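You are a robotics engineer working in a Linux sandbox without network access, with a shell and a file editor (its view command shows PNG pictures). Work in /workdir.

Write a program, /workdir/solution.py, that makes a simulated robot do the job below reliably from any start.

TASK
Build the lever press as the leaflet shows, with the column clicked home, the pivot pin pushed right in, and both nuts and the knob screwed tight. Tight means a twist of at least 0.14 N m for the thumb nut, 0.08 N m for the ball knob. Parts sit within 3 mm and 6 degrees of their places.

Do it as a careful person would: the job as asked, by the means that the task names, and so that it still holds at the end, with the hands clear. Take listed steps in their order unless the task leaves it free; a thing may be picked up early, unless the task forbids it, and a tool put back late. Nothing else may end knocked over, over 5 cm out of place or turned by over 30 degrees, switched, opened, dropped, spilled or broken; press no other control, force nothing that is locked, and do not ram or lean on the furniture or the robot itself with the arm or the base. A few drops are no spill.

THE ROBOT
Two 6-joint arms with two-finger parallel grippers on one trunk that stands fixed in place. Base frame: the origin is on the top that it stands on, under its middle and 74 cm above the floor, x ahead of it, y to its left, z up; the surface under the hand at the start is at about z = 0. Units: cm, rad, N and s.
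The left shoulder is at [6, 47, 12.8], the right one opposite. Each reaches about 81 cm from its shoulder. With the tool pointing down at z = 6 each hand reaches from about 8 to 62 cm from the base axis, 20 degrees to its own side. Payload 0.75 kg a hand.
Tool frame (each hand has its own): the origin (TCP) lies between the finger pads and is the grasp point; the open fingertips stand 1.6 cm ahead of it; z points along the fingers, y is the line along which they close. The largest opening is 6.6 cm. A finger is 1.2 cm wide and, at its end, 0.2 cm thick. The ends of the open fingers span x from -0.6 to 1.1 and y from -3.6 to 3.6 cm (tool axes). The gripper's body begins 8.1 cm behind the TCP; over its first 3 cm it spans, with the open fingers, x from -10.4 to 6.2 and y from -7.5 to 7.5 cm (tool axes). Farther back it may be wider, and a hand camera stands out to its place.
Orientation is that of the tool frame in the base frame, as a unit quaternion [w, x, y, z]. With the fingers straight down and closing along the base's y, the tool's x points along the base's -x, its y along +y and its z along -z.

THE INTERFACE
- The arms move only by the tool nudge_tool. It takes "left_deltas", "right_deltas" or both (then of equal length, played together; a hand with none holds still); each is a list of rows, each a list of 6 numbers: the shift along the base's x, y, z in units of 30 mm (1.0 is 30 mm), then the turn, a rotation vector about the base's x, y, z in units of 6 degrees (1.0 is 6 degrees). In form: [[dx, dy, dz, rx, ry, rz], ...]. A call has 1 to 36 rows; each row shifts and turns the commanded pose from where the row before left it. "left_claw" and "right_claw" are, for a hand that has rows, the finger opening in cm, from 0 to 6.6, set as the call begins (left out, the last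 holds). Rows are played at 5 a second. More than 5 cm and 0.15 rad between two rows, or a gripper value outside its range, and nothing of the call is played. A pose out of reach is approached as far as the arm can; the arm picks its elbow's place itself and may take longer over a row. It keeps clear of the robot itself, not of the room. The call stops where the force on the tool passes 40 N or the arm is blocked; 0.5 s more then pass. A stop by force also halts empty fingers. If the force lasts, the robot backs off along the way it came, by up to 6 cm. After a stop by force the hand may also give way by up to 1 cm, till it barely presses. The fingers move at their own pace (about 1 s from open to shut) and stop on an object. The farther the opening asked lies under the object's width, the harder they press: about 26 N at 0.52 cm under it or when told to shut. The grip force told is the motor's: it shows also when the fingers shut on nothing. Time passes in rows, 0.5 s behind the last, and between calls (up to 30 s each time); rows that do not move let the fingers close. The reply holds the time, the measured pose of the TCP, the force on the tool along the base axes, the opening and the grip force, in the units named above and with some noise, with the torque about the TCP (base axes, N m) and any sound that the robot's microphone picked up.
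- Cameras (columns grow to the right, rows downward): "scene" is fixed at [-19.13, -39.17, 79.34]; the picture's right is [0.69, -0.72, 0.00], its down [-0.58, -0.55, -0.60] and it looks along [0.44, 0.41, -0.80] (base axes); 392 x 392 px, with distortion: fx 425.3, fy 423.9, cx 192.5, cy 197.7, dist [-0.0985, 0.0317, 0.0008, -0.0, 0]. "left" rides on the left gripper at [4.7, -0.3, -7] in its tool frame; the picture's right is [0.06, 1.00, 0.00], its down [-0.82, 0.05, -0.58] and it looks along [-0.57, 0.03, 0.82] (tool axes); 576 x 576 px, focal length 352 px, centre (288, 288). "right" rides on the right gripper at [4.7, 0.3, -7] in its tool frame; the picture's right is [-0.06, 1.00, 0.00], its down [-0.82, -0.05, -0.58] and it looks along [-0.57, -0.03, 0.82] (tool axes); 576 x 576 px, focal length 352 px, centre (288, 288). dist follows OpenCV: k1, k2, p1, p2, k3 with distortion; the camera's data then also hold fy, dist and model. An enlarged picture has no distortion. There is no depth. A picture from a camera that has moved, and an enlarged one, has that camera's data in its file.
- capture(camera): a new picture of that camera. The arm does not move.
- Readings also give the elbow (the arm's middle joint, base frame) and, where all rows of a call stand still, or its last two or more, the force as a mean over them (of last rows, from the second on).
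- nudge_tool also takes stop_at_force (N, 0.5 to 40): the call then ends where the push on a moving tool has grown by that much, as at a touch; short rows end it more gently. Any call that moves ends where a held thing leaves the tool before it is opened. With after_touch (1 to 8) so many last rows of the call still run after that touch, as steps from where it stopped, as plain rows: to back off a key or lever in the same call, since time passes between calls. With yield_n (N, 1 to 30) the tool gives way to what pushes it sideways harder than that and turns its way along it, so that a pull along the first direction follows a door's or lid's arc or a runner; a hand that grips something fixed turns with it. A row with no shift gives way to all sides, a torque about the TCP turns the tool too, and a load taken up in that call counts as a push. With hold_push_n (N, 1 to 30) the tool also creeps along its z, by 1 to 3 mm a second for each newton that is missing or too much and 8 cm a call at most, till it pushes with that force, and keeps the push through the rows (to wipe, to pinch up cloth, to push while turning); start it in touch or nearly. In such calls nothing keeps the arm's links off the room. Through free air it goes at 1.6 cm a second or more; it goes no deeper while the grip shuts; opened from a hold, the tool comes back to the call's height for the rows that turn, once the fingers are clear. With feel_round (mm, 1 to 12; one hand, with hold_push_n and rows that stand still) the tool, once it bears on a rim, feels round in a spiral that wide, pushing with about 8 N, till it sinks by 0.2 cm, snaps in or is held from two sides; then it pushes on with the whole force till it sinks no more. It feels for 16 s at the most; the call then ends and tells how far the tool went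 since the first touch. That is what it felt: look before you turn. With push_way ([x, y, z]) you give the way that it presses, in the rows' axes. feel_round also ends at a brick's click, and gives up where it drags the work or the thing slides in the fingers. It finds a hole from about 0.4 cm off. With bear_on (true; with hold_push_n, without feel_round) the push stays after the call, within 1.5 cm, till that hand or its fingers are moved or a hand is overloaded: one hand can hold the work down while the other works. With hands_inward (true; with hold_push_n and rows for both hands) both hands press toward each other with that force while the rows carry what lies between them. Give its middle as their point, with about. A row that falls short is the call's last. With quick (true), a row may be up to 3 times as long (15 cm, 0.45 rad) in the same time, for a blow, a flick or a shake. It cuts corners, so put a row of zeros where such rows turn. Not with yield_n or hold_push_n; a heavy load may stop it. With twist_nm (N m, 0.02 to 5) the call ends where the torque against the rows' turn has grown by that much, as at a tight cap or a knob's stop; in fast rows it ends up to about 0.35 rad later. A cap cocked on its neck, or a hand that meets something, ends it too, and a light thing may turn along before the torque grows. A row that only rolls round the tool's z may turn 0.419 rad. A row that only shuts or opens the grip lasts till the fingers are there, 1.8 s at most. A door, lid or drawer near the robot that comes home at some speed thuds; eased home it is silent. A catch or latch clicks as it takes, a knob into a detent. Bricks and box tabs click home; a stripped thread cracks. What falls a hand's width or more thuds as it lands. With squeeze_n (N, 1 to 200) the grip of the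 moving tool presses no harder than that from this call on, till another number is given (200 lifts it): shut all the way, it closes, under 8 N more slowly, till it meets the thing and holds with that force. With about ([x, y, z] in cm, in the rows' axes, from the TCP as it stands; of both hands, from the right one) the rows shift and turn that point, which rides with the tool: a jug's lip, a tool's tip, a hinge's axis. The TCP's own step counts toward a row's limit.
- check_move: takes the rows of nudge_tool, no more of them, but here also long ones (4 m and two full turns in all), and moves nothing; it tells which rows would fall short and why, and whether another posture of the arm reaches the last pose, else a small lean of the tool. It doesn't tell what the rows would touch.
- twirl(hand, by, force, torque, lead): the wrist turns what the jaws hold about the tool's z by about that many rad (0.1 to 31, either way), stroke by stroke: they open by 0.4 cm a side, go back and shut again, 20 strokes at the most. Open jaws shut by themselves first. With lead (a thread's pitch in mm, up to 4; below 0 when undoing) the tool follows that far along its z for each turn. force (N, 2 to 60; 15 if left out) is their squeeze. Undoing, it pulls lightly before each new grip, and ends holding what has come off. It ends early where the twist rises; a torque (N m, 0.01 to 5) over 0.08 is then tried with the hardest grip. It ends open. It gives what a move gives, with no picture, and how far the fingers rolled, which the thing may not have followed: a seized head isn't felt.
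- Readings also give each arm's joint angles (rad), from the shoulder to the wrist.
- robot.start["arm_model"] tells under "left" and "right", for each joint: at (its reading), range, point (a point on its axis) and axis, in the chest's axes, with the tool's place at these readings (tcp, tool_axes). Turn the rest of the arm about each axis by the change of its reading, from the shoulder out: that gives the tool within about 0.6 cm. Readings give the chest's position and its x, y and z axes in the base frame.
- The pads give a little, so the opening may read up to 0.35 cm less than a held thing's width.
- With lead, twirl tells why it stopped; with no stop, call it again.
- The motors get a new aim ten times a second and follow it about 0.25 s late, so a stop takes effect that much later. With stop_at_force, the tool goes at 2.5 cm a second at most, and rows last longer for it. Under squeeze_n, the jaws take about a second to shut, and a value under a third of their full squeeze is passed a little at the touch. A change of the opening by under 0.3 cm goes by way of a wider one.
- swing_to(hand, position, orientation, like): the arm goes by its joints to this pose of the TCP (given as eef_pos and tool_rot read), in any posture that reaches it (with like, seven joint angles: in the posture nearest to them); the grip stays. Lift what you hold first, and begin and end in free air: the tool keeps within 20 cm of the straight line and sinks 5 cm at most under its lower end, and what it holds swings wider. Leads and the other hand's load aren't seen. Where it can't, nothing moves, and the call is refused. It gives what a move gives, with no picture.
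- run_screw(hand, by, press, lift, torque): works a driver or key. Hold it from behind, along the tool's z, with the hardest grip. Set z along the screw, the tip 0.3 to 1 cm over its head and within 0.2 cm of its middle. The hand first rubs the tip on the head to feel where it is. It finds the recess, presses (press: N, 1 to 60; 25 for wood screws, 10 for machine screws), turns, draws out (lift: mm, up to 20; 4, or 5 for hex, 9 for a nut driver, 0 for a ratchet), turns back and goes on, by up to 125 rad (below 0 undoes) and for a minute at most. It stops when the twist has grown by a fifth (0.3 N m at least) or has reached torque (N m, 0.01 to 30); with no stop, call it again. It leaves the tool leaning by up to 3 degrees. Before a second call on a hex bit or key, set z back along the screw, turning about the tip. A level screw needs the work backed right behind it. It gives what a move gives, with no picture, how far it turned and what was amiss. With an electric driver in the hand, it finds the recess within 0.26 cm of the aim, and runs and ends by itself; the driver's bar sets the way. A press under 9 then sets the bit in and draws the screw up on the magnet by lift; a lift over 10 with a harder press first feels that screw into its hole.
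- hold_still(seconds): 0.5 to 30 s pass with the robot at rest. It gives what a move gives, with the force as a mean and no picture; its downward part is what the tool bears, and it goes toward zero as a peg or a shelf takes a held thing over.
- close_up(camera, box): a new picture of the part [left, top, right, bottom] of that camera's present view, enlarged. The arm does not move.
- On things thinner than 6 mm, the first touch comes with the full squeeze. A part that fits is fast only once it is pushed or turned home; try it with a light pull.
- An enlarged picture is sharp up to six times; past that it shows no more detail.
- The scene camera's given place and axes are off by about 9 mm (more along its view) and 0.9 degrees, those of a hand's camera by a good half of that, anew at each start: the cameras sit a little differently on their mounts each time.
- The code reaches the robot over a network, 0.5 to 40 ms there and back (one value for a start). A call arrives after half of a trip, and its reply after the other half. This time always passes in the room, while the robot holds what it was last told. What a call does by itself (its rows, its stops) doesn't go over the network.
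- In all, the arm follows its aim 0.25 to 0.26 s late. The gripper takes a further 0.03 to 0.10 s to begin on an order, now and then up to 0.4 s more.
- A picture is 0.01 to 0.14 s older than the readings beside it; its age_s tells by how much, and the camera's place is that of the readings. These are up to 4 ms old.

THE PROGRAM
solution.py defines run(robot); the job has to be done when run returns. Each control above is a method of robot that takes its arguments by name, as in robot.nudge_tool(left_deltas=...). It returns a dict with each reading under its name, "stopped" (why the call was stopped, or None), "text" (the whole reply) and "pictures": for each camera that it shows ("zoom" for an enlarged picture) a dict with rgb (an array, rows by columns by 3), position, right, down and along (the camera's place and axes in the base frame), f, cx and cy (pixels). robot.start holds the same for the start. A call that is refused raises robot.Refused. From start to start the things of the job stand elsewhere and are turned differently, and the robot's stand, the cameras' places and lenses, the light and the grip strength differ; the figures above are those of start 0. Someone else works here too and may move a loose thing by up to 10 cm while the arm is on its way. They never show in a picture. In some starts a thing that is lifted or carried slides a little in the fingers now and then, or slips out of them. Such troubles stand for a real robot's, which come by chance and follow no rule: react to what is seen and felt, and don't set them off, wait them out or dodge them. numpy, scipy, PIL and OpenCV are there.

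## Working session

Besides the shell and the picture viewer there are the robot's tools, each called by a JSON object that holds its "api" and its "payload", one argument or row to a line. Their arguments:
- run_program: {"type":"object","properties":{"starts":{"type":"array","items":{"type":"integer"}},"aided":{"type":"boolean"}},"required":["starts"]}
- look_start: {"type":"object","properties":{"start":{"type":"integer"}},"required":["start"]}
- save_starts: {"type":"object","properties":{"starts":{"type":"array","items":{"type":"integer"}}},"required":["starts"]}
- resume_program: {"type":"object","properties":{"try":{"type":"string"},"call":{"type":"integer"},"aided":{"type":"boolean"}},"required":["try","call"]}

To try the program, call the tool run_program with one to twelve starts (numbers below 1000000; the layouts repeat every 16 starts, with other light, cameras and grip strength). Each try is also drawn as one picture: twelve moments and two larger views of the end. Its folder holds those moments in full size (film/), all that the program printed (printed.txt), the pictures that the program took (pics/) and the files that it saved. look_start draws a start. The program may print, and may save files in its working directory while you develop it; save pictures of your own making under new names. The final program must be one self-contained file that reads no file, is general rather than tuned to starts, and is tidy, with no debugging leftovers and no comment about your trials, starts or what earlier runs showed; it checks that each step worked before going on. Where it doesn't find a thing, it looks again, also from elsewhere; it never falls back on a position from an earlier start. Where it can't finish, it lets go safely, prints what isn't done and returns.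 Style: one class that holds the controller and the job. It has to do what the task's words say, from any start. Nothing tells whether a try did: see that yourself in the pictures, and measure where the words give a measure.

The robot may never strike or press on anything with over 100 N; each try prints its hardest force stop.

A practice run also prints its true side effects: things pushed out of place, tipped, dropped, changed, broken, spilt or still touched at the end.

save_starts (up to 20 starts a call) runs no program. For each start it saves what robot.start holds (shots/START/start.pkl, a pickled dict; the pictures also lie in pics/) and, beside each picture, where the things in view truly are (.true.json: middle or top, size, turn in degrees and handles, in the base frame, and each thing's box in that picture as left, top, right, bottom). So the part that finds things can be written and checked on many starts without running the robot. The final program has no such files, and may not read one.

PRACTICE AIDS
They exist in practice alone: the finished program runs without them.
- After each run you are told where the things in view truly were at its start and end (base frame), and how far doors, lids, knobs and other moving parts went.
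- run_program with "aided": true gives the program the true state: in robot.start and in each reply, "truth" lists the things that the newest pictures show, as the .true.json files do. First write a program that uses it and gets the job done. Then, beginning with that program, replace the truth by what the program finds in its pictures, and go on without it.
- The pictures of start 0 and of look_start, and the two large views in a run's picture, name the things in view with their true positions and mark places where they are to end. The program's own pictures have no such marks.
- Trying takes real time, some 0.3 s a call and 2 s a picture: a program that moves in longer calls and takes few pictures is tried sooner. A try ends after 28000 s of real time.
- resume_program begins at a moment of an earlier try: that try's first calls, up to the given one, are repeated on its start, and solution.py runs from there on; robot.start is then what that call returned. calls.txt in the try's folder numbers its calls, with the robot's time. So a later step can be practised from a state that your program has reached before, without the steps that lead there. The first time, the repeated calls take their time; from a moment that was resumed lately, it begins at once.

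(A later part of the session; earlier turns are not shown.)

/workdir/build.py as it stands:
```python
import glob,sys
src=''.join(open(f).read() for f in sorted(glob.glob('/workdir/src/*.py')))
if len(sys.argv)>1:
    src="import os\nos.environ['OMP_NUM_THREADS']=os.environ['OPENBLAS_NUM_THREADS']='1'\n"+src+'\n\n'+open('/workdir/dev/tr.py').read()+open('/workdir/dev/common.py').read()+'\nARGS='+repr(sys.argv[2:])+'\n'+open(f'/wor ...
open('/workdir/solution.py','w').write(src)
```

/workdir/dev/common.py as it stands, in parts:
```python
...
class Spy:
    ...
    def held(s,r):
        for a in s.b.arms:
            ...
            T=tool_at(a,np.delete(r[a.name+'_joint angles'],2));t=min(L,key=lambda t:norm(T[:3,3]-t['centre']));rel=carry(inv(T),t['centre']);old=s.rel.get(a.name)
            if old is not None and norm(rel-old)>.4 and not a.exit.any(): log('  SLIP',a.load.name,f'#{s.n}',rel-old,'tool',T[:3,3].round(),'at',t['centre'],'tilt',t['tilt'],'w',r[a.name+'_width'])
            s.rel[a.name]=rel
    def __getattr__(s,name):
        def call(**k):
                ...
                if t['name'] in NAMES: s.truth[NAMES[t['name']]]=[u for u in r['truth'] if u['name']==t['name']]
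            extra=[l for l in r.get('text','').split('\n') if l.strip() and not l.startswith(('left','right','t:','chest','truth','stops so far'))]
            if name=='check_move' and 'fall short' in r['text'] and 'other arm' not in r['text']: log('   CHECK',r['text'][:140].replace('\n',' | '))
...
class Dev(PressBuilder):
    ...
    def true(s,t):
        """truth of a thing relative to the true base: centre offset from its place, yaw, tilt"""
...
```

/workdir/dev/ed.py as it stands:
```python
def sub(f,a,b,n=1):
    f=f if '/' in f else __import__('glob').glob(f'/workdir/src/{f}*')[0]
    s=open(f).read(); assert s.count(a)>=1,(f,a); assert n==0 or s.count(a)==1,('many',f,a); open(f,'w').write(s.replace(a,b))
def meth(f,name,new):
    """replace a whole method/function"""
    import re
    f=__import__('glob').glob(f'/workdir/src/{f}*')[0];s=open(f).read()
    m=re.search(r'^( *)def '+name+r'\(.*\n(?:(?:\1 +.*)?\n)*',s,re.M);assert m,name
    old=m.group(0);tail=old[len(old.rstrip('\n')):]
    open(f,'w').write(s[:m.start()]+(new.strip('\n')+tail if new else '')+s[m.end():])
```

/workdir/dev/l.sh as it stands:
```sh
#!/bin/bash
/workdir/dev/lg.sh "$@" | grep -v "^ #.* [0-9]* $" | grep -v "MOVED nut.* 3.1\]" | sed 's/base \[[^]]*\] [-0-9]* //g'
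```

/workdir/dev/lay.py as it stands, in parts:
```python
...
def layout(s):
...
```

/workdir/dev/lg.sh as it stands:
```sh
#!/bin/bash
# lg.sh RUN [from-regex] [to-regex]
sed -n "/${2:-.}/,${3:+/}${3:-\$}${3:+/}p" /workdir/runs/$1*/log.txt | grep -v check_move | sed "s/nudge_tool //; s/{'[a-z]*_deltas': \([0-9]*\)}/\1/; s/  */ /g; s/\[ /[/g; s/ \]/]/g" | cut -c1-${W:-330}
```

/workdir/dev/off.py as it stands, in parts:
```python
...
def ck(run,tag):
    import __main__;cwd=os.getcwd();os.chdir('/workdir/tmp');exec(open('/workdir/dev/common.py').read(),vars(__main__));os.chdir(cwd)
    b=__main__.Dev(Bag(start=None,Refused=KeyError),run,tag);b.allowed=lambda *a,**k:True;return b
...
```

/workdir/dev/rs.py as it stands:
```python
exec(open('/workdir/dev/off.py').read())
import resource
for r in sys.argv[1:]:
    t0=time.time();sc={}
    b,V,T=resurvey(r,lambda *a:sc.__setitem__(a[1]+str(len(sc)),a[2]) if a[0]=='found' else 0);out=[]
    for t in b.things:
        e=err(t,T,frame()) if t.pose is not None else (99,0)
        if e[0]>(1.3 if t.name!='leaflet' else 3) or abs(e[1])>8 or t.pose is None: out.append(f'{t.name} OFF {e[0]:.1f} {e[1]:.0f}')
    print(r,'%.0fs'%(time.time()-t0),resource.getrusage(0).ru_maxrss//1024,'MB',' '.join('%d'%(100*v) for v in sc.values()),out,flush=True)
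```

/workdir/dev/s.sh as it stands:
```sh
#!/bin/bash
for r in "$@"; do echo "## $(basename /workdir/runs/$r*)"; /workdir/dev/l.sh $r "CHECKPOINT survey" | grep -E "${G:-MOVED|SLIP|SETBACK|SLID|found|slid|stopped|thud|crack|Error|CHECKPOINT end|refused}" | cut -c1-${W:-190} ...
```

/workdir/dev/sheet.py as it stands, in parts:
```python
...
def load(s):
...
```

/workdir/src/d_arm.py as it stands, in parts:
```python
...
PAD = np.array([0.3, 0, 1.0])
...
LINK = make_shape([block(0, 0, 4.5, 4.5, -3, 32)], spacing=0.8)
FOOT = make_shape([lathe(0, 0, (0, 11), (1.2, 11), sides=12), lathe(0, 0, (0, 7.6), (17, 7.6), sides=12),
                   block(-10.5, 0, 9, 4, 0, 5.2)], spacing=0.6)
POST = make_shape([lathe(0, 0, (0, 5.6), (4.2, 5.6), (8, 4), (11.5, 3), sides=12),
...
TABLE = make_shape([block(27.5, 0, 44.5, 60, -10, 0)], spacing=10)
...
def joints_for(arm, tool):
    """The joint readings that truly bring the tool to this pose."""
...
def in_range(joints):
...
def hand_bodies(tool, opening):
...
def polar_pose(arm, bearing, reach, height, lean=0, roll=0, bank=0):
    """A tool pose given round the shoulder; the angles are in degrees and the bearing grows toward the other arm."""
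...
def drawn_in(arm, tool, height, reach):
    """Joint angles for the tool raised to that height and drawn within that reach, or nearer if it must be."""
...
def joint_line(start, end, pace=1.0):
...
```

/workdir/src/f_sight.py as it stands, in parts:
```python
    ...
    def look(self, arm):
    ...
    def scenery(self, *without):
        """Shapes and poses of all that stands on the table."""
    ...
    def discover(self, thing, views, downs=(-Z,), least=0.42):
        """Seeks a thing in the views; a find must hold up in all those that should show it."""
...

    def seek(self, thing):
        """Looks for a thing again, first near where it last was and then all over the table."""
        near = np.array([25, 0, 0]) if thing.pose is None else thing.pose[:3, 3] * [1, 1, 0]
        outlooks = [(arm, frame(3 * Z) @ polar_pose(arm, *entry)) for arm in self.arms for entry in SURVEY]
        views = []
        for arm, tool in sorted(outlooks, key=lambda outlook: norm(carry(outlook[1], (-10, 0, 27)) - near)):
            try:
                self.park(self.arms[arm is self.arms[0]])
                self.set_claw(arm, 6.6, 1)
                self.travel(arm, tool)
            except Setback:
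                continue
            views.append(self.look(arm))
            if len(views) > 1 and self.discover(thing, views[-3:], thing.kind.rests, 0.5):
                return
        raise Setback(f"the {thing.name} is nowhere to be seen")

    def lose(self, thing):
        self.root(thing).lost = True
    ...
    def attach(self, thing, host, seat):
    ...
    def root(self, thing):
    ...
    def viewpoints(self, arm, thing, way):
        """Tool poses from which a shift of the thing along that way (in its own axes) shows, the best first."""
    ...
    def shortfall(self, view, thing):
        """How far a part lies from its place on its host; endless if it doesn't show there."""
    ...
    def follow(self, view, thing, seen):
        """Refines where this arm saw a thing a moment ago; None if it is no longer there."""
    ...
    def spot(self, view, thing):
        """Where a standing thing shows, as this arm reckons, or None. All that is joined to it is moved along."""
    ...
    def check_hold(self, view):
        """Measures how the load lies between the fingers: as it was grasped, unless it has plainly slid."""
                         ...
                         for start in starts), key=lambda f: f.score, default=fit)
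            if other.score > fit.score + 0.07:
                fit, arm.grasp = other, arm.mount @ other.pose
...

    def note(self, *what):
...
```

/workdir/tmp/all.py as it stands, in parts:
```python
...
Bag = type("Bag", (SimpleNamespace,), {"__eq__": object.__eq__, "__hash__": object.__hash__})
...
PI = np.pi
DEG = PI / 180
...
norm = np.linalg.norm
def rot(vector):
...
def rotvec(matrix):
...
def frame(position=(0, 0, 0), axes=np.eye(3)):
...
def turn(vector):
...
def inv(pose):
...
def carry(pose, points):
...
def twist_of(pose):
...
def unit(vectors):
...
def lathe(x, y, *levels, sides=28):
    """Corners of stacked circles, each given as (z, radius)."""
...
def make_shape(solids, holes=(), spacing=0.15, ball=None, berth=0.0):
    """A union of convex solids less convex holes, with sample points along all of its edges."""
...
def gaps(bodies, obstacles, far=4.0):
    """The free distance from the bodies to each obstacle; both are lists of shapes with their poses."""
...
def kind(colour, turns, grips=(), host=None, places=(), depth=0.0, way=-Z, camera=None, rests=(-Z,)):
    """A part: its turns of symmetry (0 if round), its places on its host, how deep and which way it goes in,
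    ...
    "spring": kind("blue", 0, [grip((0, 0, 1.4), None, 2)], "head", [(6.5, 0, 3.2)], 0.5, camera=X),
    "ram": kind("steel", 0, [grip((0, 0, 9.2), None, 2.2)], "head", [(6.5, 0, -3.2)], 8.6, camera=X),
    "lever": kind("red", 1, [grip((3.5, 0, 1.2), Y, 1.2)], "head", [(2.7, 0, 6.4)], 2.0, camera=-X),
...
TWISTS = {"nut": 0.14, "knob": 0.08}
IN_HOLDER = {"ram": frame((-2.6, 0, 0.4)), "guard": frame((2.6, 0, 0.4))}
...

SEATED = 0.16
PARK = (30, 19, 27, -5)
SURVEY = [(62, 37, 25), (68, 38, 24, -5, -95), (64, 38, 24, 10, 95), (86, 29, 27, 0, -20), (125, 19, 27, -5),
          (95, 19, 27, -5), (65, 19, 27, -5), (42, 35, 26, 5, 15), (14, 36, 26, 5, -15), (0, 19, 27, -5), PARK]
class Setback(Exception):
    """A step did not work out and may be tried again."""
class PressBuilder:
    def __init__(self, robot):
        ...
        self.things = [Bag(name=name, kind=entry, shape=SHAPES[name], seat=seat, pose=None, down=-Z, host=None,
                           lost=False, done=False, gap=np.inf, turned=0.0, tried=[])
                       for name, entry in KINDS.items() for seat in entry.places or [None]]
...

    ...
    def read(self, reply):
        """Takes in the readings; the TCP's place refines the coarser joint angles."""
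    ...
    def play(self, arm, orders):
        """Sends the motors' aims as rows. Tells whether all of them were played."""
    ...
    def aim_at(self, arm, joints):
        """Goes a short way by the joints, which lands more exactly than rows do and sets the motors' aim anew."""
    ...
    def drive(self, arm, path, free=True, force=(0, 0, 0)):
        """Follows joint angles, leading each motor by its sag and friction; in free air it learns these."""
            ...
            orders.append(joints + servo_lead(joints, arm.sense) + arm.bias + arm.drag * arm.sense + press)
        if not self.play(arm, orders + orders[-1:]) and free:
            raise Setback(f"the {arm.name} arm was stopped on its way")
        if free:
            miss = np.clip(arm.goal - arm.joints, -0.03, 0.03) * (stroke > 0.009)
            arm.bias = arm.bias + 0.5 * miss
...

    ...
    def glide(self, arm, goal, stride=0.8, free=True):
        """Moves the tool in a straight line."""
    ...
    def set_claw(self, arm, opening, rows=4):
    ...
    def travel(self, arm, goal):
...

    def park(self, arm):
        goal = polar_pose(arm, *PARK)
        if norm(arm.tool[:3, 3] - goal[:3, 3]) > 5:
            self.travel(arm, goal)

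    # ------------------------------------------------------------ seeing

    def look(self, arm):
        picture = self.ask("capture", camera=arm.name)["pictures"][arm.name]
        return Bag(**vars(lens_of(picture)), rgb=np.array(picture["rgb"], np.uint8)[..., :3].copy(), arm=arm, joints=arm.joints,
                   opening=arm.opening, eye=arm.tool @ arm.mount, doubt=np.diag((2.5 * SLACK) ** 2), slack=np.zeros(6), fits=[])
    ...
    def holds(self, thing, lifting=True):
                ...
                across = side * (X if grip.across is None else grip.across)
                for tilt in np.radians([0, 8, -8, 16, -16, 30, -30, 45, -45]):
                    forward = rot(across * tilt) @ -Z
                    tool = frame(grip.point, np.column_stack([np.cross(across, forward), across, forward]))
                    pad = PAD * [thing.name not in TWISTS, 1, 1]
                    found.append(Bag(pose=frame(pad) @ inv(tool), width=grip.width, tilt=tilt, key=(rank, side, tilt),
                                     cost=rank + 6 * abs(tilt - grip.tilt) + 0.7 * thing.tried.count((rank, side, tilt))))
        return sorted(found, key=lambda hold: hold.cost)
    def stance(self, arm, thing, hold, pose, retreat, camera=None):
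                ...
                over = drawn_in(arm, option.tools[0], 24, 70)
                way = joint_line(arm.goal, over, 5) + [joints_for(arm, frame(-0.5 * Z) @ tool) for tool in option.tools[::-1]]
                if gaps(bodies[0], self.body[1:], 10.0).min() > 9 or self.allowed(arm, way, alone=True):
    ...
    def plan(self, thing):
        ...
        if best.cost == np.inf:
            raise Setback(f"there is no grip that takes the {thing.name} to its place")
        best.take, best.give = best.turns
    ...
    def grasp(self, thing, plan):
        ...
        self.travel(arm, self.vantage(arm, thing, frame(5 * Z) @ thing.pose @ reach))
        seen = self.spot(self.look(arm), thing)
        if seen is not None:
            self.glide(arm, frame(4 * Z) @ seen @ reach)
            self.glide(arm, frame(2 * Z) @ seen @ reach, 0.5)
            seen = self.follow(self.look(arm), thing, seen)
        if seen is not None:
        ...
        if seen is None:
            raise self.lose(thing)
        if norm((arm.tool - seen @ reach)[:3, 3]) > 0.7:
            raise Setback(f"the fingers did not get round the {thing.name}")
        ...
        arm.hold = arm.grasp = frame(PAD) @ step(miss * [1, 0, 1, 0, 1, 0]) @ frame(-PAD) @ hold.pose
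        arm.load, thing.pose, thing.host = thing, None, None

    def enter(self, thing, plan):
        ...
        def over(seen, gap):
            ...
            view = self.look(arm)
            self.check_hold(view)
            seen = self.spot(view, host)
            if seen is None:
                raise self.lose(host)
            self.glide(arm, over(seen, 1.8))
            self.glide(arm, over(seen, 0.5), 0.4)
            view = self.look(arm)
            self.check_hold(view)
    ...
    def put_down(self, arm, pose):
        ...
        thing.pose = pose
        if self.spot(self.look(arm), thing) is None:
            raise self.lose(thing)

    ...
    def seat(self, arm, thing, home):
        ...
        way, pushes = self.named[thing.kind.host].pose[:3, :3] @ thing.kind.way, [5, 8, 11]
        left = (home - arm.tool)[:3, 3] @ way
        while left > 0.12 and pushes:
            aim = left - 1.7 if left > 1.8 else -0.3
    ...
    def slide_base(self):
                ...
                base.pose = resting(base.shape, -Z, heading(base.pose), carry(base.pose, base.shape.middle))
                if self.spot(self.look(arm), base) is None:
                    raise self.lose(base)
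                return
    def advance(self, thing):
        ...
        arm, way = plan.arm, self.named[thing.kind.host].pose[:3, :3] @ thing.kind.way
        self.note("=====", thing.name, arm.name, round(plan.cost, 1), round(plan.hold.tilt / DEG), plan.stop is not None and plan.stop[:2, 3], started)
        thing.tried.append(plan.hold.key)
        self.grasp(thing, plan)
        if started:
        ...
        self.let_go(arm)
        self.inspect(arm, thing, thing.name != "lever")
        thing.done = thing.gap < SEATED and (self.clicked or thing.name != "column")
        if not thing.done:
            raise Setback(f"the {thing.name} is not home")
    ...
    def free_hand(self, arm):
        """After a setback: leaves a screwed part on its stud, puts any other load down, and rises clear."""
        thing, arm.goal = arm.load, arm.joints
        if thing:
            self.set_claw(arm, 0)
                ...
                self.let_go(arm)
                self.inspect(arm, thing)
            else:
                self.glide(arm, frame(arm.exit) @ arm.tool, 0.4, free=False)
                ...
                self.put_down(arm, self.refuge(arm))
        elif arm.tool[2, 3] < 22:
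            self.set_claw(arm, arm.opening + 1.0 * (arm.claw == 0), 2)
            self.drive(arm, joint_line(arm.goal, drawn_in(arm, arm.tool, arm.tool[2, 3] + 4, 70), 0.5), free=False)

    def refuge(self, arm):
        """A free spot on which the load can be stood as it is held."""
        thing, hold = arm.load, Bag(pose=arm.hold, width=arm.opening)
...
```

View /workdir/tmp/a.png

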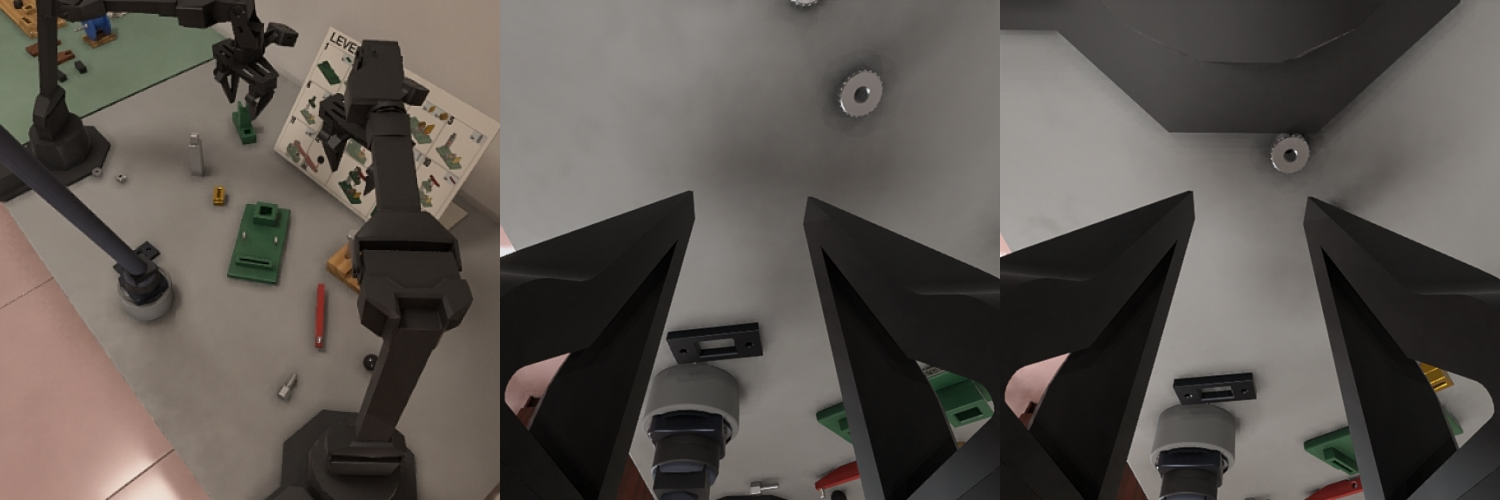

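```bash
cd /workdir && N=40 dev/s.sh 048_start29 048_start20 048_start22; W=200 dev/l.sh 048_start29 "===== spring" | head -64
```

```text
## 048_start29
 SLIP base #65 [-0.47 0.06 -0.1] tool [23. -3. 3.] at [21.5, 3.0, 1.9] tilt 0 w 4.49
 slid 6 [0.84 -0.08 -0.03] -1.7784179033654757
 SLID TRUE [-0.05 -0. 0.83] yaw 179 tilt 21 z [1.7, 5.2] 0
 SLID TRUE [-0.05 -0. 0.44] yaw 179 tilt 18 z [1.4, 4.7] 0
 SLIP column #453 [-0.47 -0.3 -0.1] tool [34. 5. 28.] at [33.0, 1.6, 23.8] tilt 44 w 1.54
 SLIP column #454 [0.19 0.37 -0.2] tool [22. -1. 16.] at [22.4, -1.4, 10.8] tilt 1 w 1.54
 SLIP head #485 [-0.63 0.06 0.14] tool [33. 6. 24.] at [31.9, 4.9, 20.4] tilt 9 w 2.76
 SLIP bush #524 [-0.45 -0.32 -0.07] tool [18. 1. 19.] at [17.9, 1.2, 16.6] tilt 1 w 2.47
 SLIP spring #565 [0.07 -0.42 -0.26] tool [17. 4. 19.] at [16.5, 4.0, 17.5] tilt 1 w 1.87
 SLID TRUE [-17.09 -12.08 -2.6] yaw 167 tilt 0 z [4.6, 14.2] 0
 MOVED spring #623..624 [17.9 1.2 14.7] -66.0 -> [4.4 2. 1.1] -84.0 tilt 0 tools [22. 38. 27.] [18. 1. 20.]
 MOVED ram #623..624 [17.2 2.7 15.2] -82.0 -> [16.9 5. 6.8] 2.0 tilt 61 tools [22. 38. 27.] [18. 1. 20.]
 #624 r t=1007 4 [18.27 0.46 19.78] F [0.5 0. 0.5] w 3.48 0 heard: thud
 SETBACK the ram is not home
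 SETBACK the ram is not where it was
 found base 0.5 [-0. -0. -1.] [18.46 0.53 0.]
 SETBACK the ram is not where it was
 found base 0.51 [-0. -0. -1.] [18.29 0.9 0.]
 SETBACK the ram is not where it was
 found base 0.52 [-0. -0. -1.] [18.25 0.83 0.]
 SETBACK the ram is not where it was
 found base 0.5 [-0. -0. -1.] [18.06 1.14 -0.]
 SETBACK the ram is not where it was
CHECKPOINT end real 1455 cpu 157 880
## 048_start20
 #63 l t=106 9 [15.81 -0.19 3.4] F [-0.6 3. -0.9] w 4.41 33 stopped in row 9 (left hand): the force on the tool passed its limit at 40 N (the readings are from after the stop)
 #65 l t=109 6 [15.84 -0.92 3.4] F [-1.9 4.2 -1.6] w 4.41 33 stopped in row 6 (left hand): the force on the tool passed its limit at 40 N (the readings are from after the stop)
 slid 1 [0.2 0.41 0.26] 0.8111493754633051
 SLIP plate #93 [0.45 -0.25 0.28] tool [21. 2. 7.] at [20.0, 2.2, 5.9] tilt 1 w 3.95
 SETBACK the fingers did not get round the nut
 refused it found no way there; nothing moved
 refused it found no way there; nothing moved
 refused it found no way there; nothing moved
 refused it found no way there; nothing moved
 refused it found no way there; nothing moved
 refused it found no way there; nothing moved
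 refused it found no way there; nothing moved
 refused it found no way there; nothing moved
 SETBACK the fingers did not get round the nut
 refused it found no way there; nothing moved
 refused it found no way there; nothing moved
 refused it found no way there; nothing moved
 refused it found no way there; nothing moved
 refused it found no way there; nothing moved
 refused it found no way there; nothing moved
 refused it found no way there; nothing moved
 refused it found no way there; nothing moved
 SETBACK the fingers did not get round the nut
 SETBACK the left arm has no clear way
 SETBACK the left arm has no clear way
 SETBACK there is no grip that takes the nut to its place
CHECKPOINT end real 775 cpu 92 257
## 048_start22
 SLID TRUE [15.33 -45.98 3.2] yaw 3 tilt 17 z [3.3, 6.9] 0
 SLIP plate #75 [-0.09 -0.39 -0.07] tool [22. 3. 13.] at [22.2, 3.1, 11.7] tilt 3 w 3.93
 SETBACK there is no grip that takes the nut to its place
 SETBACK there is no grip that takes the nut to its place
 SETBACK there is no grip that takes the nut to its place
 SETBACK there is no grip that takes the nut to its place
 SETBACK there is no grip that takes the nut to its place
 SETBACK there is no grip that takes the nut to its place
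CHECKPOINT end real 676 cpu 85 97
 ===== spring right 1.7 0 False False
 fit#553 spring 0.68 len 16 [0.08 0.07 0.29] [0.11 0.1 0.65]
 fit#556 spring 0.64 len 16 [-0.03 -0.01 -0.] [0.08 -0.09 -0.]
 fit#560 spring 0.70 len 16 [0. 0.02 -0.1] [-0.01 0.03 0.]
 took [-0.1 0.08 0.04] 1.87
 fit#563 spring held 0.68 len 14 [-0.01 -0.04 -0.11] [-0.13 0.13 -0.01]
 SLIP spring #565 [0.07 -0.42 -0.26] tool [17. 4. 19.] at [16.5, 4.0, 17.5] tilt 1 w 1.87
 fit#567 spring held 0.63 len 14 [-0. 0.02 0.13] [-2.05 0.01 0.02]
 fit#567 head 0.78 len 47 [-0.05 0.08 -0.11] [0.5 0.15 -0.14]
 fit#570 spring held 0.71 len 14 [0.01 0.03 -0.08] [3.25 -0.02 -0.01]
 fit#570 head 0.78 len 36 [0.06 -0.04 0.05] [-0.01 0.09 0.23]
 settled [0. 0. 0.79] TRUE [-0.05 -0. 0.8] yaw 174 tilt 1 z [14.4, 16.6] 0
 entered [-0.13 0.04 -0.02] TRUE [0.08 0.04 0.] yaw 175 tilt 1 z [13.5, 15.8] 0
 entered [-0.13 0.04 -0.02] TRUE [0.08 0.04 0.] yaw 175 tilt 1 z [13.5, 15.8] 0
 fit#574 spring held 0.65 len 13 [0. -0.01 0.04] [-1.78 -0.52 0.02]
 entered [-0.12 0.03 0.01] TRUE [0.08 0.04 0.] yaw 175 tilt 1 z [13.5, 15.8] 0
 fit#578 head 0.75 len 52 [0.02 0.03 -0.13] [0.38 0.04 0.22]
 fit#578 spring 0.70 len 15 [0.14 0.07 0.06] [-0.2 -0.14 -0.21]
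 gap [0.06] TRUE [0.08 0.04 -0.1] yaw 174 tilt 1 z [13.5, 15.7] 0
CHECKPOINT spring real 1177 cpu 111 578
 ===== ram right 3.2 16 False False
 fit#582 ram 0.78 len 12 [-0.05 -0.04 -0.13] [-0.36 -0. -0.36]
 fit#585 ram 0.74 len 9 [-0. 0.01 -0.03] [-0.06 0.09 0.]
 fit#591 ram 0.73 len 10 [-0. -0. 0.03] [0.02 0. -0.]
 took [-0.19 0.11 -0.24] 2.08
 SLID TRUE [-17.09 -12.08 -2.6] yaw 167 tilt 0 z [4.6, 14.2] 0
 fit#594 ram held 0.82 len 7 [0.03 -1.6 -0.3] [-9.11 -0.4 -0.21]
 fit#600 ram held 0.78 len 6 [-0. -0.05 0.07] [-0.3 0.02 0.04]
 fit#600 head 0.68 len 40 [-0.04 0. -0.05] [0.3 0.66 -0.4]
 fit#603 ram held 0.78 len 6 [-0. -0.01 0.] [-0.07 0.01 -0.03]
 fit#603 head 0.72 len 33 [-0. -0.03 0.01] [-0.18 0.41 0.06]
 settled [-0.03 -0.06 8.91] TRUE [0.71 -0.05 9.1] yaw 164 tilt 8 z [16.2, 26.1] 0
 entered [-0.08 0.06 8.16] TRUE [0.84 -0.01 8.4] yaw 164 tilt 8 z [15.5, 25.3] 0
 entered [-0.08 0.06 8.16] TRUE [0.84 -0.01 8.4] yaw 164 tilt 8 z [15.5, 25.3] 0
 fit#615 ram held 0.78 len 6 [0. 0. 0.01] [0.01 -0. 0.01]
 entered [-0.08 0.06 8.17] TRUE [0.84 -0.01 8.4] yaw 164 tilt 8 z [15.5, 25.3] 0
 left [-0.15 0.03 6.7] TRUE [0.84 -0.01 6.9] yaw 164 tilt 8 z [14.0, 23.8] 0
 left [-0.29 -0.02 5.88] TRUE [0.93 0.17 6.1] yaw 165 tilt 9 z [13.2, 23.1] 0
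 wiggled [-0.14 -0.07 5.51] TRUE [0.89 0.08 5.8] yaw 164 tilt 11 z [12.8, 22.7] 0
 left [-0.2 0.05 5.12] TRUE [1.11 0.08 5.4] yaw 164 tilt 12 z [12.4, 22.4] 0
 wiggled [-0. -0.05 5.09] TRUE [1.02 -0.1 5.4] yaw 163 tilt 13 z [12.4, 22.4] 0
 left [-0.11 0.06 3.84] TRUE [1.38 -0.06 4.2] yaw 162 tilt 15 z [11.2, 21.1] 0
 wiggled [-0.04 -0. 2.77] TRUE [1.51 -0.02 3.2] yaw 161 tilt 18 z [10.2, 20.2] 0
 MOVED spring #623..624 [17.9 1.2 14.7] -66.0 -> [4.4 2. 1.1] -84.0 tilt 0 tools [22. 38. 27.] [18. 1. 20.]
 MOVED ram #623..624 [17.2 2.7 15.2] -82.0 -> [16.9 5. 6.8] 2.0 tilt 61 tools [22. 38. 27.] [18. 1. 20.]
 #624 r t=1007 4 [18.27 0.46 19.78] F [0.5 0. 0.5] w 3.48 0 heard: thud
 fit#626 head 0.72 len 50 [-0.05 0.01 -0.04] [0.46 0.96 0.44]
 fit#626 ram 0.46 len 7 [0.01 -0. -0.44] [0.39 0.78 0.01]
 fit#632 head 0.77 len 68 [-0.03 -0.01 0.13] [0.19 0.89 0.2]
 fit#632 ram 0.22 len 12 [0.03 0. -0.05] [0.07 0.17 0.]
 fit#635 head 0.73 len 63 [-0.1 0.1 -0.03] [0.64 0.84 -0.04]
 fit#635 ram 0.23 len 15 [0.02 -0. 8.26] [0.32 -0.12 0.02]
 fit#638 head 0.77 len 67 [-0.03 -0.03 0.15] [0.26 1.01 -0.31]
 fit#638 ram 0.38 len 8 [0.01 0.01 1.41] [-0.28 1.56 0.01]
 gap [0.44 inf inf inf] TRUE [3.7 -0.79 -5.2] yaw -115 tilt 61 z [3.2, 10.4] 0
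 SETBACK the ram is not home
 ===== ram left 2.9 -8 False True
 fit#646 ram 0.22 len 12 [0.91 -0.16 -0.35] [-0.18 -0.43 -0.16]
 SETBACK the ram is not where it was
 found base 0.5 [-0. -0. -1.] [18.46 0.53 0.]
 ===== ram left 3.5 -16 False True
 fit#688 ram 0.33 len 12 [1.31 -0.51 -0.42] [-0.45 -0.46 3.73]
 SETBACK the ram is not where it was
 found base 0.51 [-0. -0. -1.] [18.29 0.9 0.]
```

```bash
cd /workdir && grep -h -i "short\|reach\|blocked" runs/*/log.txt runs/*/printed.txt | grep -v "CHECK\|would fall" | cut -c1-330 | sed 's/[-0-9.]\+/N/g' | sed 's/.*\] w//' | sort | uniq -c | sort -rn | head -8; for r in 047_start18 047_start19 047_start26 047_start22; do grep MOVED runs/$r/log.txt | grep -v "nut.* 3.1" | cut -c1-170 | head -5; done; grep -h "=====" runs/047*/log.txt runs/048*/log.txt | awk '{print $2,$5}' | sort | uniq -c | awk '{printf "%s:%s×%s ",$2,$3,$1}'
```

```text
      2 SHORT N TRUE [ N N N] yaw N tilt N z [N, N] base [N, N] N N
      1 every row is in reach
      1 SHORT N TRUE [ N N N ] yaw N tilt N z [N, N] base [N, N] N N
bush:-16×1 bush:0×3 column:-16×1 column:0×3 column:30×1 guard:0×4 head:0×4 head:8×1 knob:0×2 lever:-8×2 lever:0×5 lever:8×1 nest:0×4 nest:8×1 nut:0×11 nut:16×1 nut:8×4 pin:16×2 plate:0×8 plate:8×5 ram:-16×2 ram:-8×3 ram:0×2 ram:16×1 ram:8×1 spring:0×4 
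```

```bash
cd /workdir
python3 - <<'E'
exec(open('/workdir/dev/ed.py').read())
# kit
meth('b_','grip','''
def grip(point, across, width, tilt=0, most=45, lifts=True):
    """Where the pads meet a part, the line along which they close (None for any), the tool's best and
    greatest tilt in degrees, and whether the part can be lifted so or only slid along."""
    return Bag(point=np.array(point, float), across=across, width=width, tilt=tilt, most=most, lifts=lifts)
''')
sub('b_','grip((0, 0, 9.2), None, 2.2)','grip((0, 0, 9.2), None, 2.2, -8, 0)')
sub('g_','''                for tilt in np.radians([0, 8, -8, 16, -16, 30, -30, 45, -45]):
                    forward = rot(across * tilt) @ -Z''','''                for tilt in (t for t in (0, 8, -8, 16, -16, 30, -30, 45, -45) if t <= grip.most):
                    forward = rot(across * tilt * DEG) @ -Z''')
sub('g_','rank + 6 * abs(tilt - grip.tilt)','rank + 0.1 * abs(tilt - grip.tilt)')
sub('h_','round(plan.hold.tilt / DEG)','plan.hold.tilt')
sub('d_','''FOOT = make_shape([lathe(0, 0, (0, 11), (1.2, 11), sides=12), lathe(0, 0, (0, 7.6), (17, 7.6), sides=12),
                   block''','''FOOT = make_shape([lathe(0, 0, (0, 11), (1, 11), sides=8) @ rot(Z * PI / 8), lathe(0, 0, (0, 7.6), (17, 7.6), sides=12),
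                   block''')
sub('g_','''                way = joint_line(arm.goal, over, 5) + [joints_for(arm, frame(-0.5 * Z) @ tool) for tool in option.tools[::-1]]''',
'''                margin = frame(0.45 * unit((arm.shoulder - pose[:3, 3]) * [1, 1, 0]) - 0.6 * Z)
                way = joint_line(arm.goal, over, 5) + [joints_for(arm, margin @ tool) for tool in option.tools[::-1]]''')
sub('f_','if other.score > fit.score + 0.07:','if other.score > fit.score + 0.05 + 1 / (other.length + 1):')
sub('dev/common.py',"if l.strip() and not l.startswith(('left','right','t:','chest','truth','stops so far'))]","if l.strip() and ('short' in l or 'reach' in l or not l.startswith(('left','right','t:','chest','truth','stops so far')))]")
sub('dev/common.py',"norm(rel-old)>.4","norm(rel-old)>.7")
E
python3 dev/pl.py 8 4; cat > tmp/t.py <<'E'
exec(open('/workdir/dev/lay.py').read())
b=layout(8);t=[t for t in b.things if t.name=='nut' and t.pose[1,3]>35][0];a=b.arms[0]
for h in b.holds(t):
    best=None
    for k in range(24):
        T=t.pose@turn(Z*k*PI/12)@inv(h.pose);J=np.array([joints_for(a,frame(z*Z)@T) for z in(0,3,5)])
        out=unit((t.pose[:3,3]-a.shoulder)*[1,1,0])
        if T[:3,2]@out<-.95*abs(np.sin(h.tilt*DEG)) and h.tilt:
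            B=hand_bodies(T,3.6);print(h.tilt,J[0],J[2],in_range(J),gaps(B[:2],b.scenery(t)).min().round(2),gaps(B[2:],b.scenery(t)+[(TABLE,frame())]).min().round(2))
print(pickle.load(open('/workdir/shots/0/start.pkl','rb'))['arm_model']['left']['range'])
E
python3 tmp/t.py
```

```text
8 [24.8 -3.5] -140 plate:l>11.5/4.5 nut:l2.1/0.0 nut:-- nest:l2.0/0.0 guard:r2.1/0.0 column:l0.4/0.0 head:l>3.5/0.0 bush:r4.8/0.0 spring:r1.6/0.0 ram:r1.1/0.0 lever:r3.0/0.0 pin:r2.3/0.1 knob:r0.3/0.0 6
4 [19.5  4.4] 36 plate:l4.8/0.8 nut:l1.9/0.0 nut:l>7.4/1.6 nest:l6.0/1.6 guard:r4.4/1.6 column:l0.2/0.0 head:l>3.0/0.0 bush:l5.3/0.0 spring:r>3.8/0.0 ram:r8.6/2.2 lever:r4.2/1.6 pin:r2.4/0.7 knob:r>2.7/0.0 7
8 [ 1.39 -0.43  2.77 -0.04  0.94 -0.22] [ 1.39 -0.59  2.66 -0.04  1.21 -0.23] True 0.1 -1.3
8 [ 1.34 -0.42  2.76 -0.01  0.94 -0.03] [ 1.34 -0.59  2.66 -0.01  1.21 -0.03] True 0.08 -0.92
8 [ 1.29 -0.42  2.77  0.03  0.94  0.15] [ 1.29 -0.59  2.66  0.03  1.21  0.16] True -0.4 -1.2
-8 [ 1.39 -0.43  2.77 -0.04  0.94  2.92] [ 1.39 -0.59  2.66 -0.04  1.21  2.91] True 0.67 -4.25
-8 [ 1.34 -0.42  2.76 -0.01  0.94  3.11] [ 1.34 -0.59  2.66 -0.01  1.21  3.11] False 0.59 -4.06
-8 [ 1.29 -0.42  2.77  0.03  0.94 -2.99] [ 1.29 -0.59  2.66  0.03  1.21 -2.98] False 0.2 -4.06
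16 [ 1.43 -0.29  2.69 -0.07  1.01 -0.16] [ 1.43 -0.46  2.6  -0.06  1.27 -0.18] True 0.11 -0.15
16 [ 1.35 -0.28  2.69 -0.01  1.02 -0.02] [ 1.35 -0.45  2.59 -0.01  1.27 -0.03] True 0.03 0.29
16 [ 1.26 -0.29  2.69  0.05  1.02  0.11] [ 1.26 -0.45  2.6   0.04  1.27  0.13] True -0.43 0.0
-16 [ 1.43 -0.29  2.69 -0.07  1.01  2.98] [ 1.43 -0.46  2.6  -0.06  1.27  2.96] False 0.73 -3.14
-16 [ 1.35 -0.28  2.69 -0.01  1.02  3.12] [ 1.35 -0.45  2.59 -0.01  1.27  3.11] False 0.66 -2.75
-16 [ 1.26 -0.29  2.69  0.05  1.02 -3.03] [ 1.26 -0.45  2.6   0.04  1.27 -3.01] False 0.2 -2.75
30 [ 1.48 -0.06  2.56 -0.09  1.16 -0.11] [ 1.48 -0.23  2.5  -0.08  1.39 -0.13] True 0.06 1.6
30 [ 1.35 -0.06  2.55 -0.01  1.17 -0.02] [ 1.35 -0.22  2.49 -0.01  1.4  -0.02] True -0.01 2.17
30 [ 1.23 -0.06  2.56  0.06  1.16  0.07] [ 1.23 -0.22  2.49  0.06  1.39  0.09] True -0.17 2.14
-30 [ 1.48 -0.06  2.56 -0.09  1.16  3.04] [ 1.48 -0.23  2.5  -0.08  1.39  3.02] False 0.75 -1.11
-30 [ 1.35 -0.06  2.55 -0.01  1.17  3.13] [ 1.35 -0.22  2.49 -0.01  1.4   3.12] False 0.56 -0.59
-30 [ 1.23 -0.06  2.56  0.06  1.16 -3.07] [ 1.23 -0.22  2.49  0.06  1.39 -3.05] False 0.12 -0.96
45 [ 1.5   0.16  2.43 -0.1   1.33 -0.07] [ 1.5  -0.    2.4  -0.1   1.53 -0.09] True 0.11 -0.02
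45 [ 1.36  0.17  2.42 -0.01  1.33 -0.01] [ 1.36  0.01  2.39 -0.01  1.53 -0.01] True 0.11 -0.02
45 [1.21 0.17 2.43 0.07 1.33 0.05] [1.21 0.   2.39 0.07 1.53 0.06] True 0.11 -0.02
-45 [ 1.5   0.16  2.43 -0.1   1.33  3.07] [ 1.5  -0.    2.4  -0.1   1.53  3.05] False 0.55 1.48
-45 [ 1.36  0.17  2.42 -0.01  1.33  3.13] [ 1.36  0.01  2.39 -0.01  1.53  3.13] False 0.47 1.15
-45 [ 1.21  0.17  2.43  0.07  1.33 -3.09] [ 1.21  0.    2.39  0.07  1.53 -3.08] False 0.02 1.06
[[-3.05433, 3.05433], [-1.81514, 1.22173], [0.0, 0.0], [0.03491, 3.10669], [-3.05433, 3.05433], [-1.8326, 2.19911], [-3.05433, 3.05433]]
```

```bash
cd /workdir && python3 - <<'E'
exec(open('/workdir/dev/ed.py').read())
sub('g_','30, -30, 45, -45)','30, -30, 40, -40)')
sub('g_','pad = PAD * [thing.name not in TWISTS, 1, 1]','pad = PAD * [tilt != 0 or thing.name not in TWISTS, 1, 1]')
sub('b_','most=45','most=40')
# drive: go on after a stop that friction caused
sub('e_','''        if not self.play(arm, orders + orders[-1:]) and free:
            raise Setback(f"the {arm.name} arm was stopped on its way")
        if free:
''','''        start = arm.tool
        if not self.play(arm, orders + orders[-1:]) and free:
            if norm((arm.tool - start)[:3, 3]) < 1 or arm.joints[2] > 1.3:
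                raise Setback(f"the {arm.name} arm was stopped on its way")
            # In a stretched arm the joints' friction alone can read as an overload.
            rest = path[np.argmin(norm(path - arm.joints, axis=1)):]
            self.drive(arm, [joints for a, b in zip([arm.joints, *rest], rest) for joints in joint_line(a, b, 0.3)])
        elif free:
''')
sub('e_','SEATED = 0.16','SEATED = 0.16')
meth('f_','lose','''
    def lose(self, view, thing):
        """Notes that a thing is missing from the view, alone or together with what it sat on."""
        while thing.host and self.spot(view, thing.host) is None:
            thing = thing.host
        thing.host, thing.lost = None, True
        return Setback(f"the {thing.name} is not where it was")
''')
meth('f_','seek','''
    def seek(self, thing):
        """Looks for a thing again, first near where it last was and then all over the table."""
        near = np.array([25, 0, 0]) if thing.pose is None else thing.pose[:3, 3] * [1, 1, 0]
        outlooks = [(arm, frame(3 * Z) @ polar_pose(arm, *entry)) for arm in self.arms for entry in SURVEY]
        views = []
        for arm, tool in sorted(outlooks, key=lambda outlook: norm(carry(outlook[1], (-10, 0, 27)) - near)):
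            try:
                self.make_way(arm, 6.6)
                self.travel(arm, tool)
            except Setback:
                continue
            views.append(self.look(arm))
            if len(views) > 1 and self.discover(thing, views[-3:], thing.kind.rests, 0.45 if thing.name == "base" else 0.5):
                return
        if not self.discover(thing, views, thing.kind.rests):
            raise Setback(f"the {thing.name} is nowhere to be seen")
''')
sub('e_','''            self.travel(arm, goal)
''','''            self.travel(arm, goal)

    def make_way(self, arm, opening):
        """Parks the other arm and opens this hand."""
        self.park(self.arms[arm is self.arms[0]])
        self.set_claw(arm, opening, 2)
''')
sub('g_','''        self.park(self.arms[arm is self.arms[0]])
        self.set_claw(arm, hold.width + 1.6, 2)
''','''        self.make_way(arm, hold.width + 1.6)
''')
sub('g_','''        seen = self.spot(self.look(arm), thing)
''','''        seen = self.spot(view := self.look(arm), thing)
''')
sub('g_','seen = self.follow(self.look(arm), thing, seen)','seen = self.follow(view := self.look(arm), thing, seen)',0)
sub('g_','''            raise self.lose(thing)
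        if norm''','''            raise self.lose(view, thing)
        if norm''')
sub('g_','self.lose(host)','self.lose(view, host)')
sub('g_','''        if self.spot(self.look(arm), thing) is None:
            raise self.lose(thing)''','''        if self.spot(view := self.look(arm), thing) is None:
            raise self.lose(view, thing)''')
sub('h_','''                if self.spot(self.look(arm), base) is None:
                    raise self.lose(base)''','''                if self.spot(view := self.look(arm), base) is None:
                    raise self.lose(view, base)''')
# regrip after a slide
sub('g_','''            self.check_hold(view)
            seen = self.spot(view, host)
''','''            self.check_hold(view)
            slid = twist_of(frame(-PAD) @ arm.hold @ inv(plan.hold.pose) @ frame(PAD))
            limits = (0.3, 0.5, 0.08) if thing.name in TWISTS else (0.6, 0.55, 0.25)
            if (abs(slid[::2]) > limits).any() and thing.name not in IN_HOLDER and len(thing.tried) < 4:
                raise Setback(f"the {thing.name} has slid in the fingers")
            seen = self.spot(view, host)
''')
sub('h_','''                left = (home - arm.tool)[:3, 3] @ way
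                self.note("wiggled"''','''                hold, left = arm.hold, (home - arm.tool)[:3, 3] @ way
                self.check_hold(self.look(arm))
                if norm(rotvec(inv(hold) @ arm.hold)) > 0.1:
                    raise Setback(f"the {thing.name} has turned in the fingers")
                self.note("wiggled"''')
sub('h_','''        thing.tried.append(plan.hold.key)
''','''        thing.arm = arm
        thing.tried.append(plan.hold.key)
''')
sub('h_','''        self.inspect(arm, thing, thing.name != "lever")
        thing.done = thing.gap < SEATED and (self.clicked or thing.name != "column")
''','''        thing.worked = self.clicked or thing.name != "column"
        self.inspect(thing, thing.name != "lever")
''')
sub('h_','''                self.inspect(arm, thing)
''','''                self.inspect(thing)
''')
sub('g_','arm.load, thing.pose, thing.host = thing, None, None','arm.load, thing.pose, thing.host, thing.worked = thing, None, None, False')
sub('e_','lost=False, done=False,','lost=False, worked=False, done=False,')
meth('f_','inspect','''
    def inspect(self, thing, glance=True):
        """Measures how far a part is from home: at a glance or, where that leaves doubt, from where it shows best."""
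        arm = thing.arm
        self.attach(thing, self.named[thing.kind.host], thing.seat)
        found = [self.shortfall(self.look(arm), thing)] if glance else []
        if not glance or found[0] > 0.1:
            self.rise(arm, 2)
            self.make_way(arm, 6.6)
            for tool in self.viewpoints(arm, thing, X if thing.name == "lever" else thing.kind.way)[:9:4]:
                self.travel(arm, tool)
                found.append(self.shortfall(self.look(arm), thing))
                if found[-1] < SEATED or np.isfinite(found).sum() > 1:
                    break
        thing.gap = min(found[len(found) > 3:], default=np.inf)
        thing.lost, thing.done = thing.gap == np.inf, thing.worked and thing.gap < SEATED + 0.04 * len(thing.tried[1:4])
        self.note("gap", np.array(found), self.true(thing))
        if thing.lost:
            thing.host = None
        elif not thing.done:
            thing.pose = thing.pose @ thing.offset
''')
sub('e_','''    def park(self''','''    def rise(self, arm, height):
        """Lifts the hand by that much, or up to where it is clear of everything."""
        if arm.tool[2, 3] < 25:
            self.drive(arm, joint_line(arm.goal, drawn_in(arm, arm.tool, min(arm.tool[2, 3] + height, 26), 70), 0.5), free=False)

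    def park(self''')
sub('h_','''        elif arm.tool[2, 3] < 22:
            self.set_claw(arm, arm.opening + 1.0 * (arm.claw == 0), 2)
            self.drive(arm, joint_line(arm.goal, drawn_in(arm, arm.tool, arm.tool[2, 3] + 4, 70), 0.5), free=False)
''','''        else:
            self.set_claw(arm, arm.opening + 1.0 * (arm.claw == 0), 2)
            self.rise(arm, 4)
            self.rise(arm, 6)
''')
sub('h_','''        thing, arm.goal = arm.load, arm.joints
''','''        thing, arm.goal, arm.bias = arm.load, arm.joints, np.clip(arm.bias, -0.008, 0.008)
        self.aim_at(arm, arm.joints)
''')
meth('h_','build','''
    def recover(self, thing, before):
        """Frees the hands, checks the last part that was fitted and finds again whatever is needed next."""
        for arm in self.arms:
            self.free_hand(arm)
        if self.named["base"].lost:
            self.seek(self.named["base"])
        for part in self.things:
            if part.worked and (part.lost or part is before and thing.near and not thing.host):
                self.inspect(part, glance=False)

    def build(self):
        parts, base = [thing for thing in self.things if thing.kind.host], self.named["base"]
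        setbacks, troubled = [], False
        while (thing := next((part for part in parts if not part.done), None)) and setbacks.count(thing) < 8:
            try:
                if troubled:
                    self.recover(thing, parts[parts.index(thing) - 1])
                    troubled = thing.near = False
                elif base.pose is None or self.root(thing).lost or thing.pose is None:
                    self.seek(base if base.pose is None else self.root(thing))
                elif not base.done:
                    base.done = True
                    self.slide_base()
                else:
                    self.advance(thing)
                    if thing.done and thing.name == "knob":
                        self.inspect(self.named["pin"], glance=False)
            except (Setback, self.robot.Refused) as why:
                print(f"Setback: {why}.")
                self.note("SETBACK", why)
                setbacks.append(thing)
                troubled = True
        self.finish([part.name for part in parts if not part.done])

    def finish(self, missing):
        """Lets go, takes both hands clear and says what is left to do."""
        for action in (self.free_hand, self.park):
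            for arm in self.arms:
                try:
                    action(arm)
                except (Setback, self.robot.Refused) as why:
                    print(f"While clearing away, {why}.")
        print(f"Not fitted: {', '.join(missing)}." if missing else "The press is built.")
''')
sub('e_','worked=False,','near=False, worked=False,')
sub('g_','''            self.glide(arm, over(seen, 1.8))
''','''            thing.near = True
            self.glide(arm, over(seen, 1.8))
''')
sub('g_','''            raise Setback(f"there is no grip''','''            thing.lost = not thing.host
            raise Setback(f"there is no grip''')
E
python3 dev/pl.py 8; python3 build.py full
```

```text
8 [24.8 -3.5] -140 plate:l>11.5/4.0 nut:l2.1/0.0 nut:l>9.8/3.0 nest:l2.0/0.0 guard:r2.1/0.0 column:l0.4/0.0 head:l>3.5/0.0 bush:r4.8/0.0 spring:r1.6/0.0 ram:r1.1/0.0 lever:r3.0/0.0 pin:r2.3/0.1 knob:r0.3/0.0 6
```

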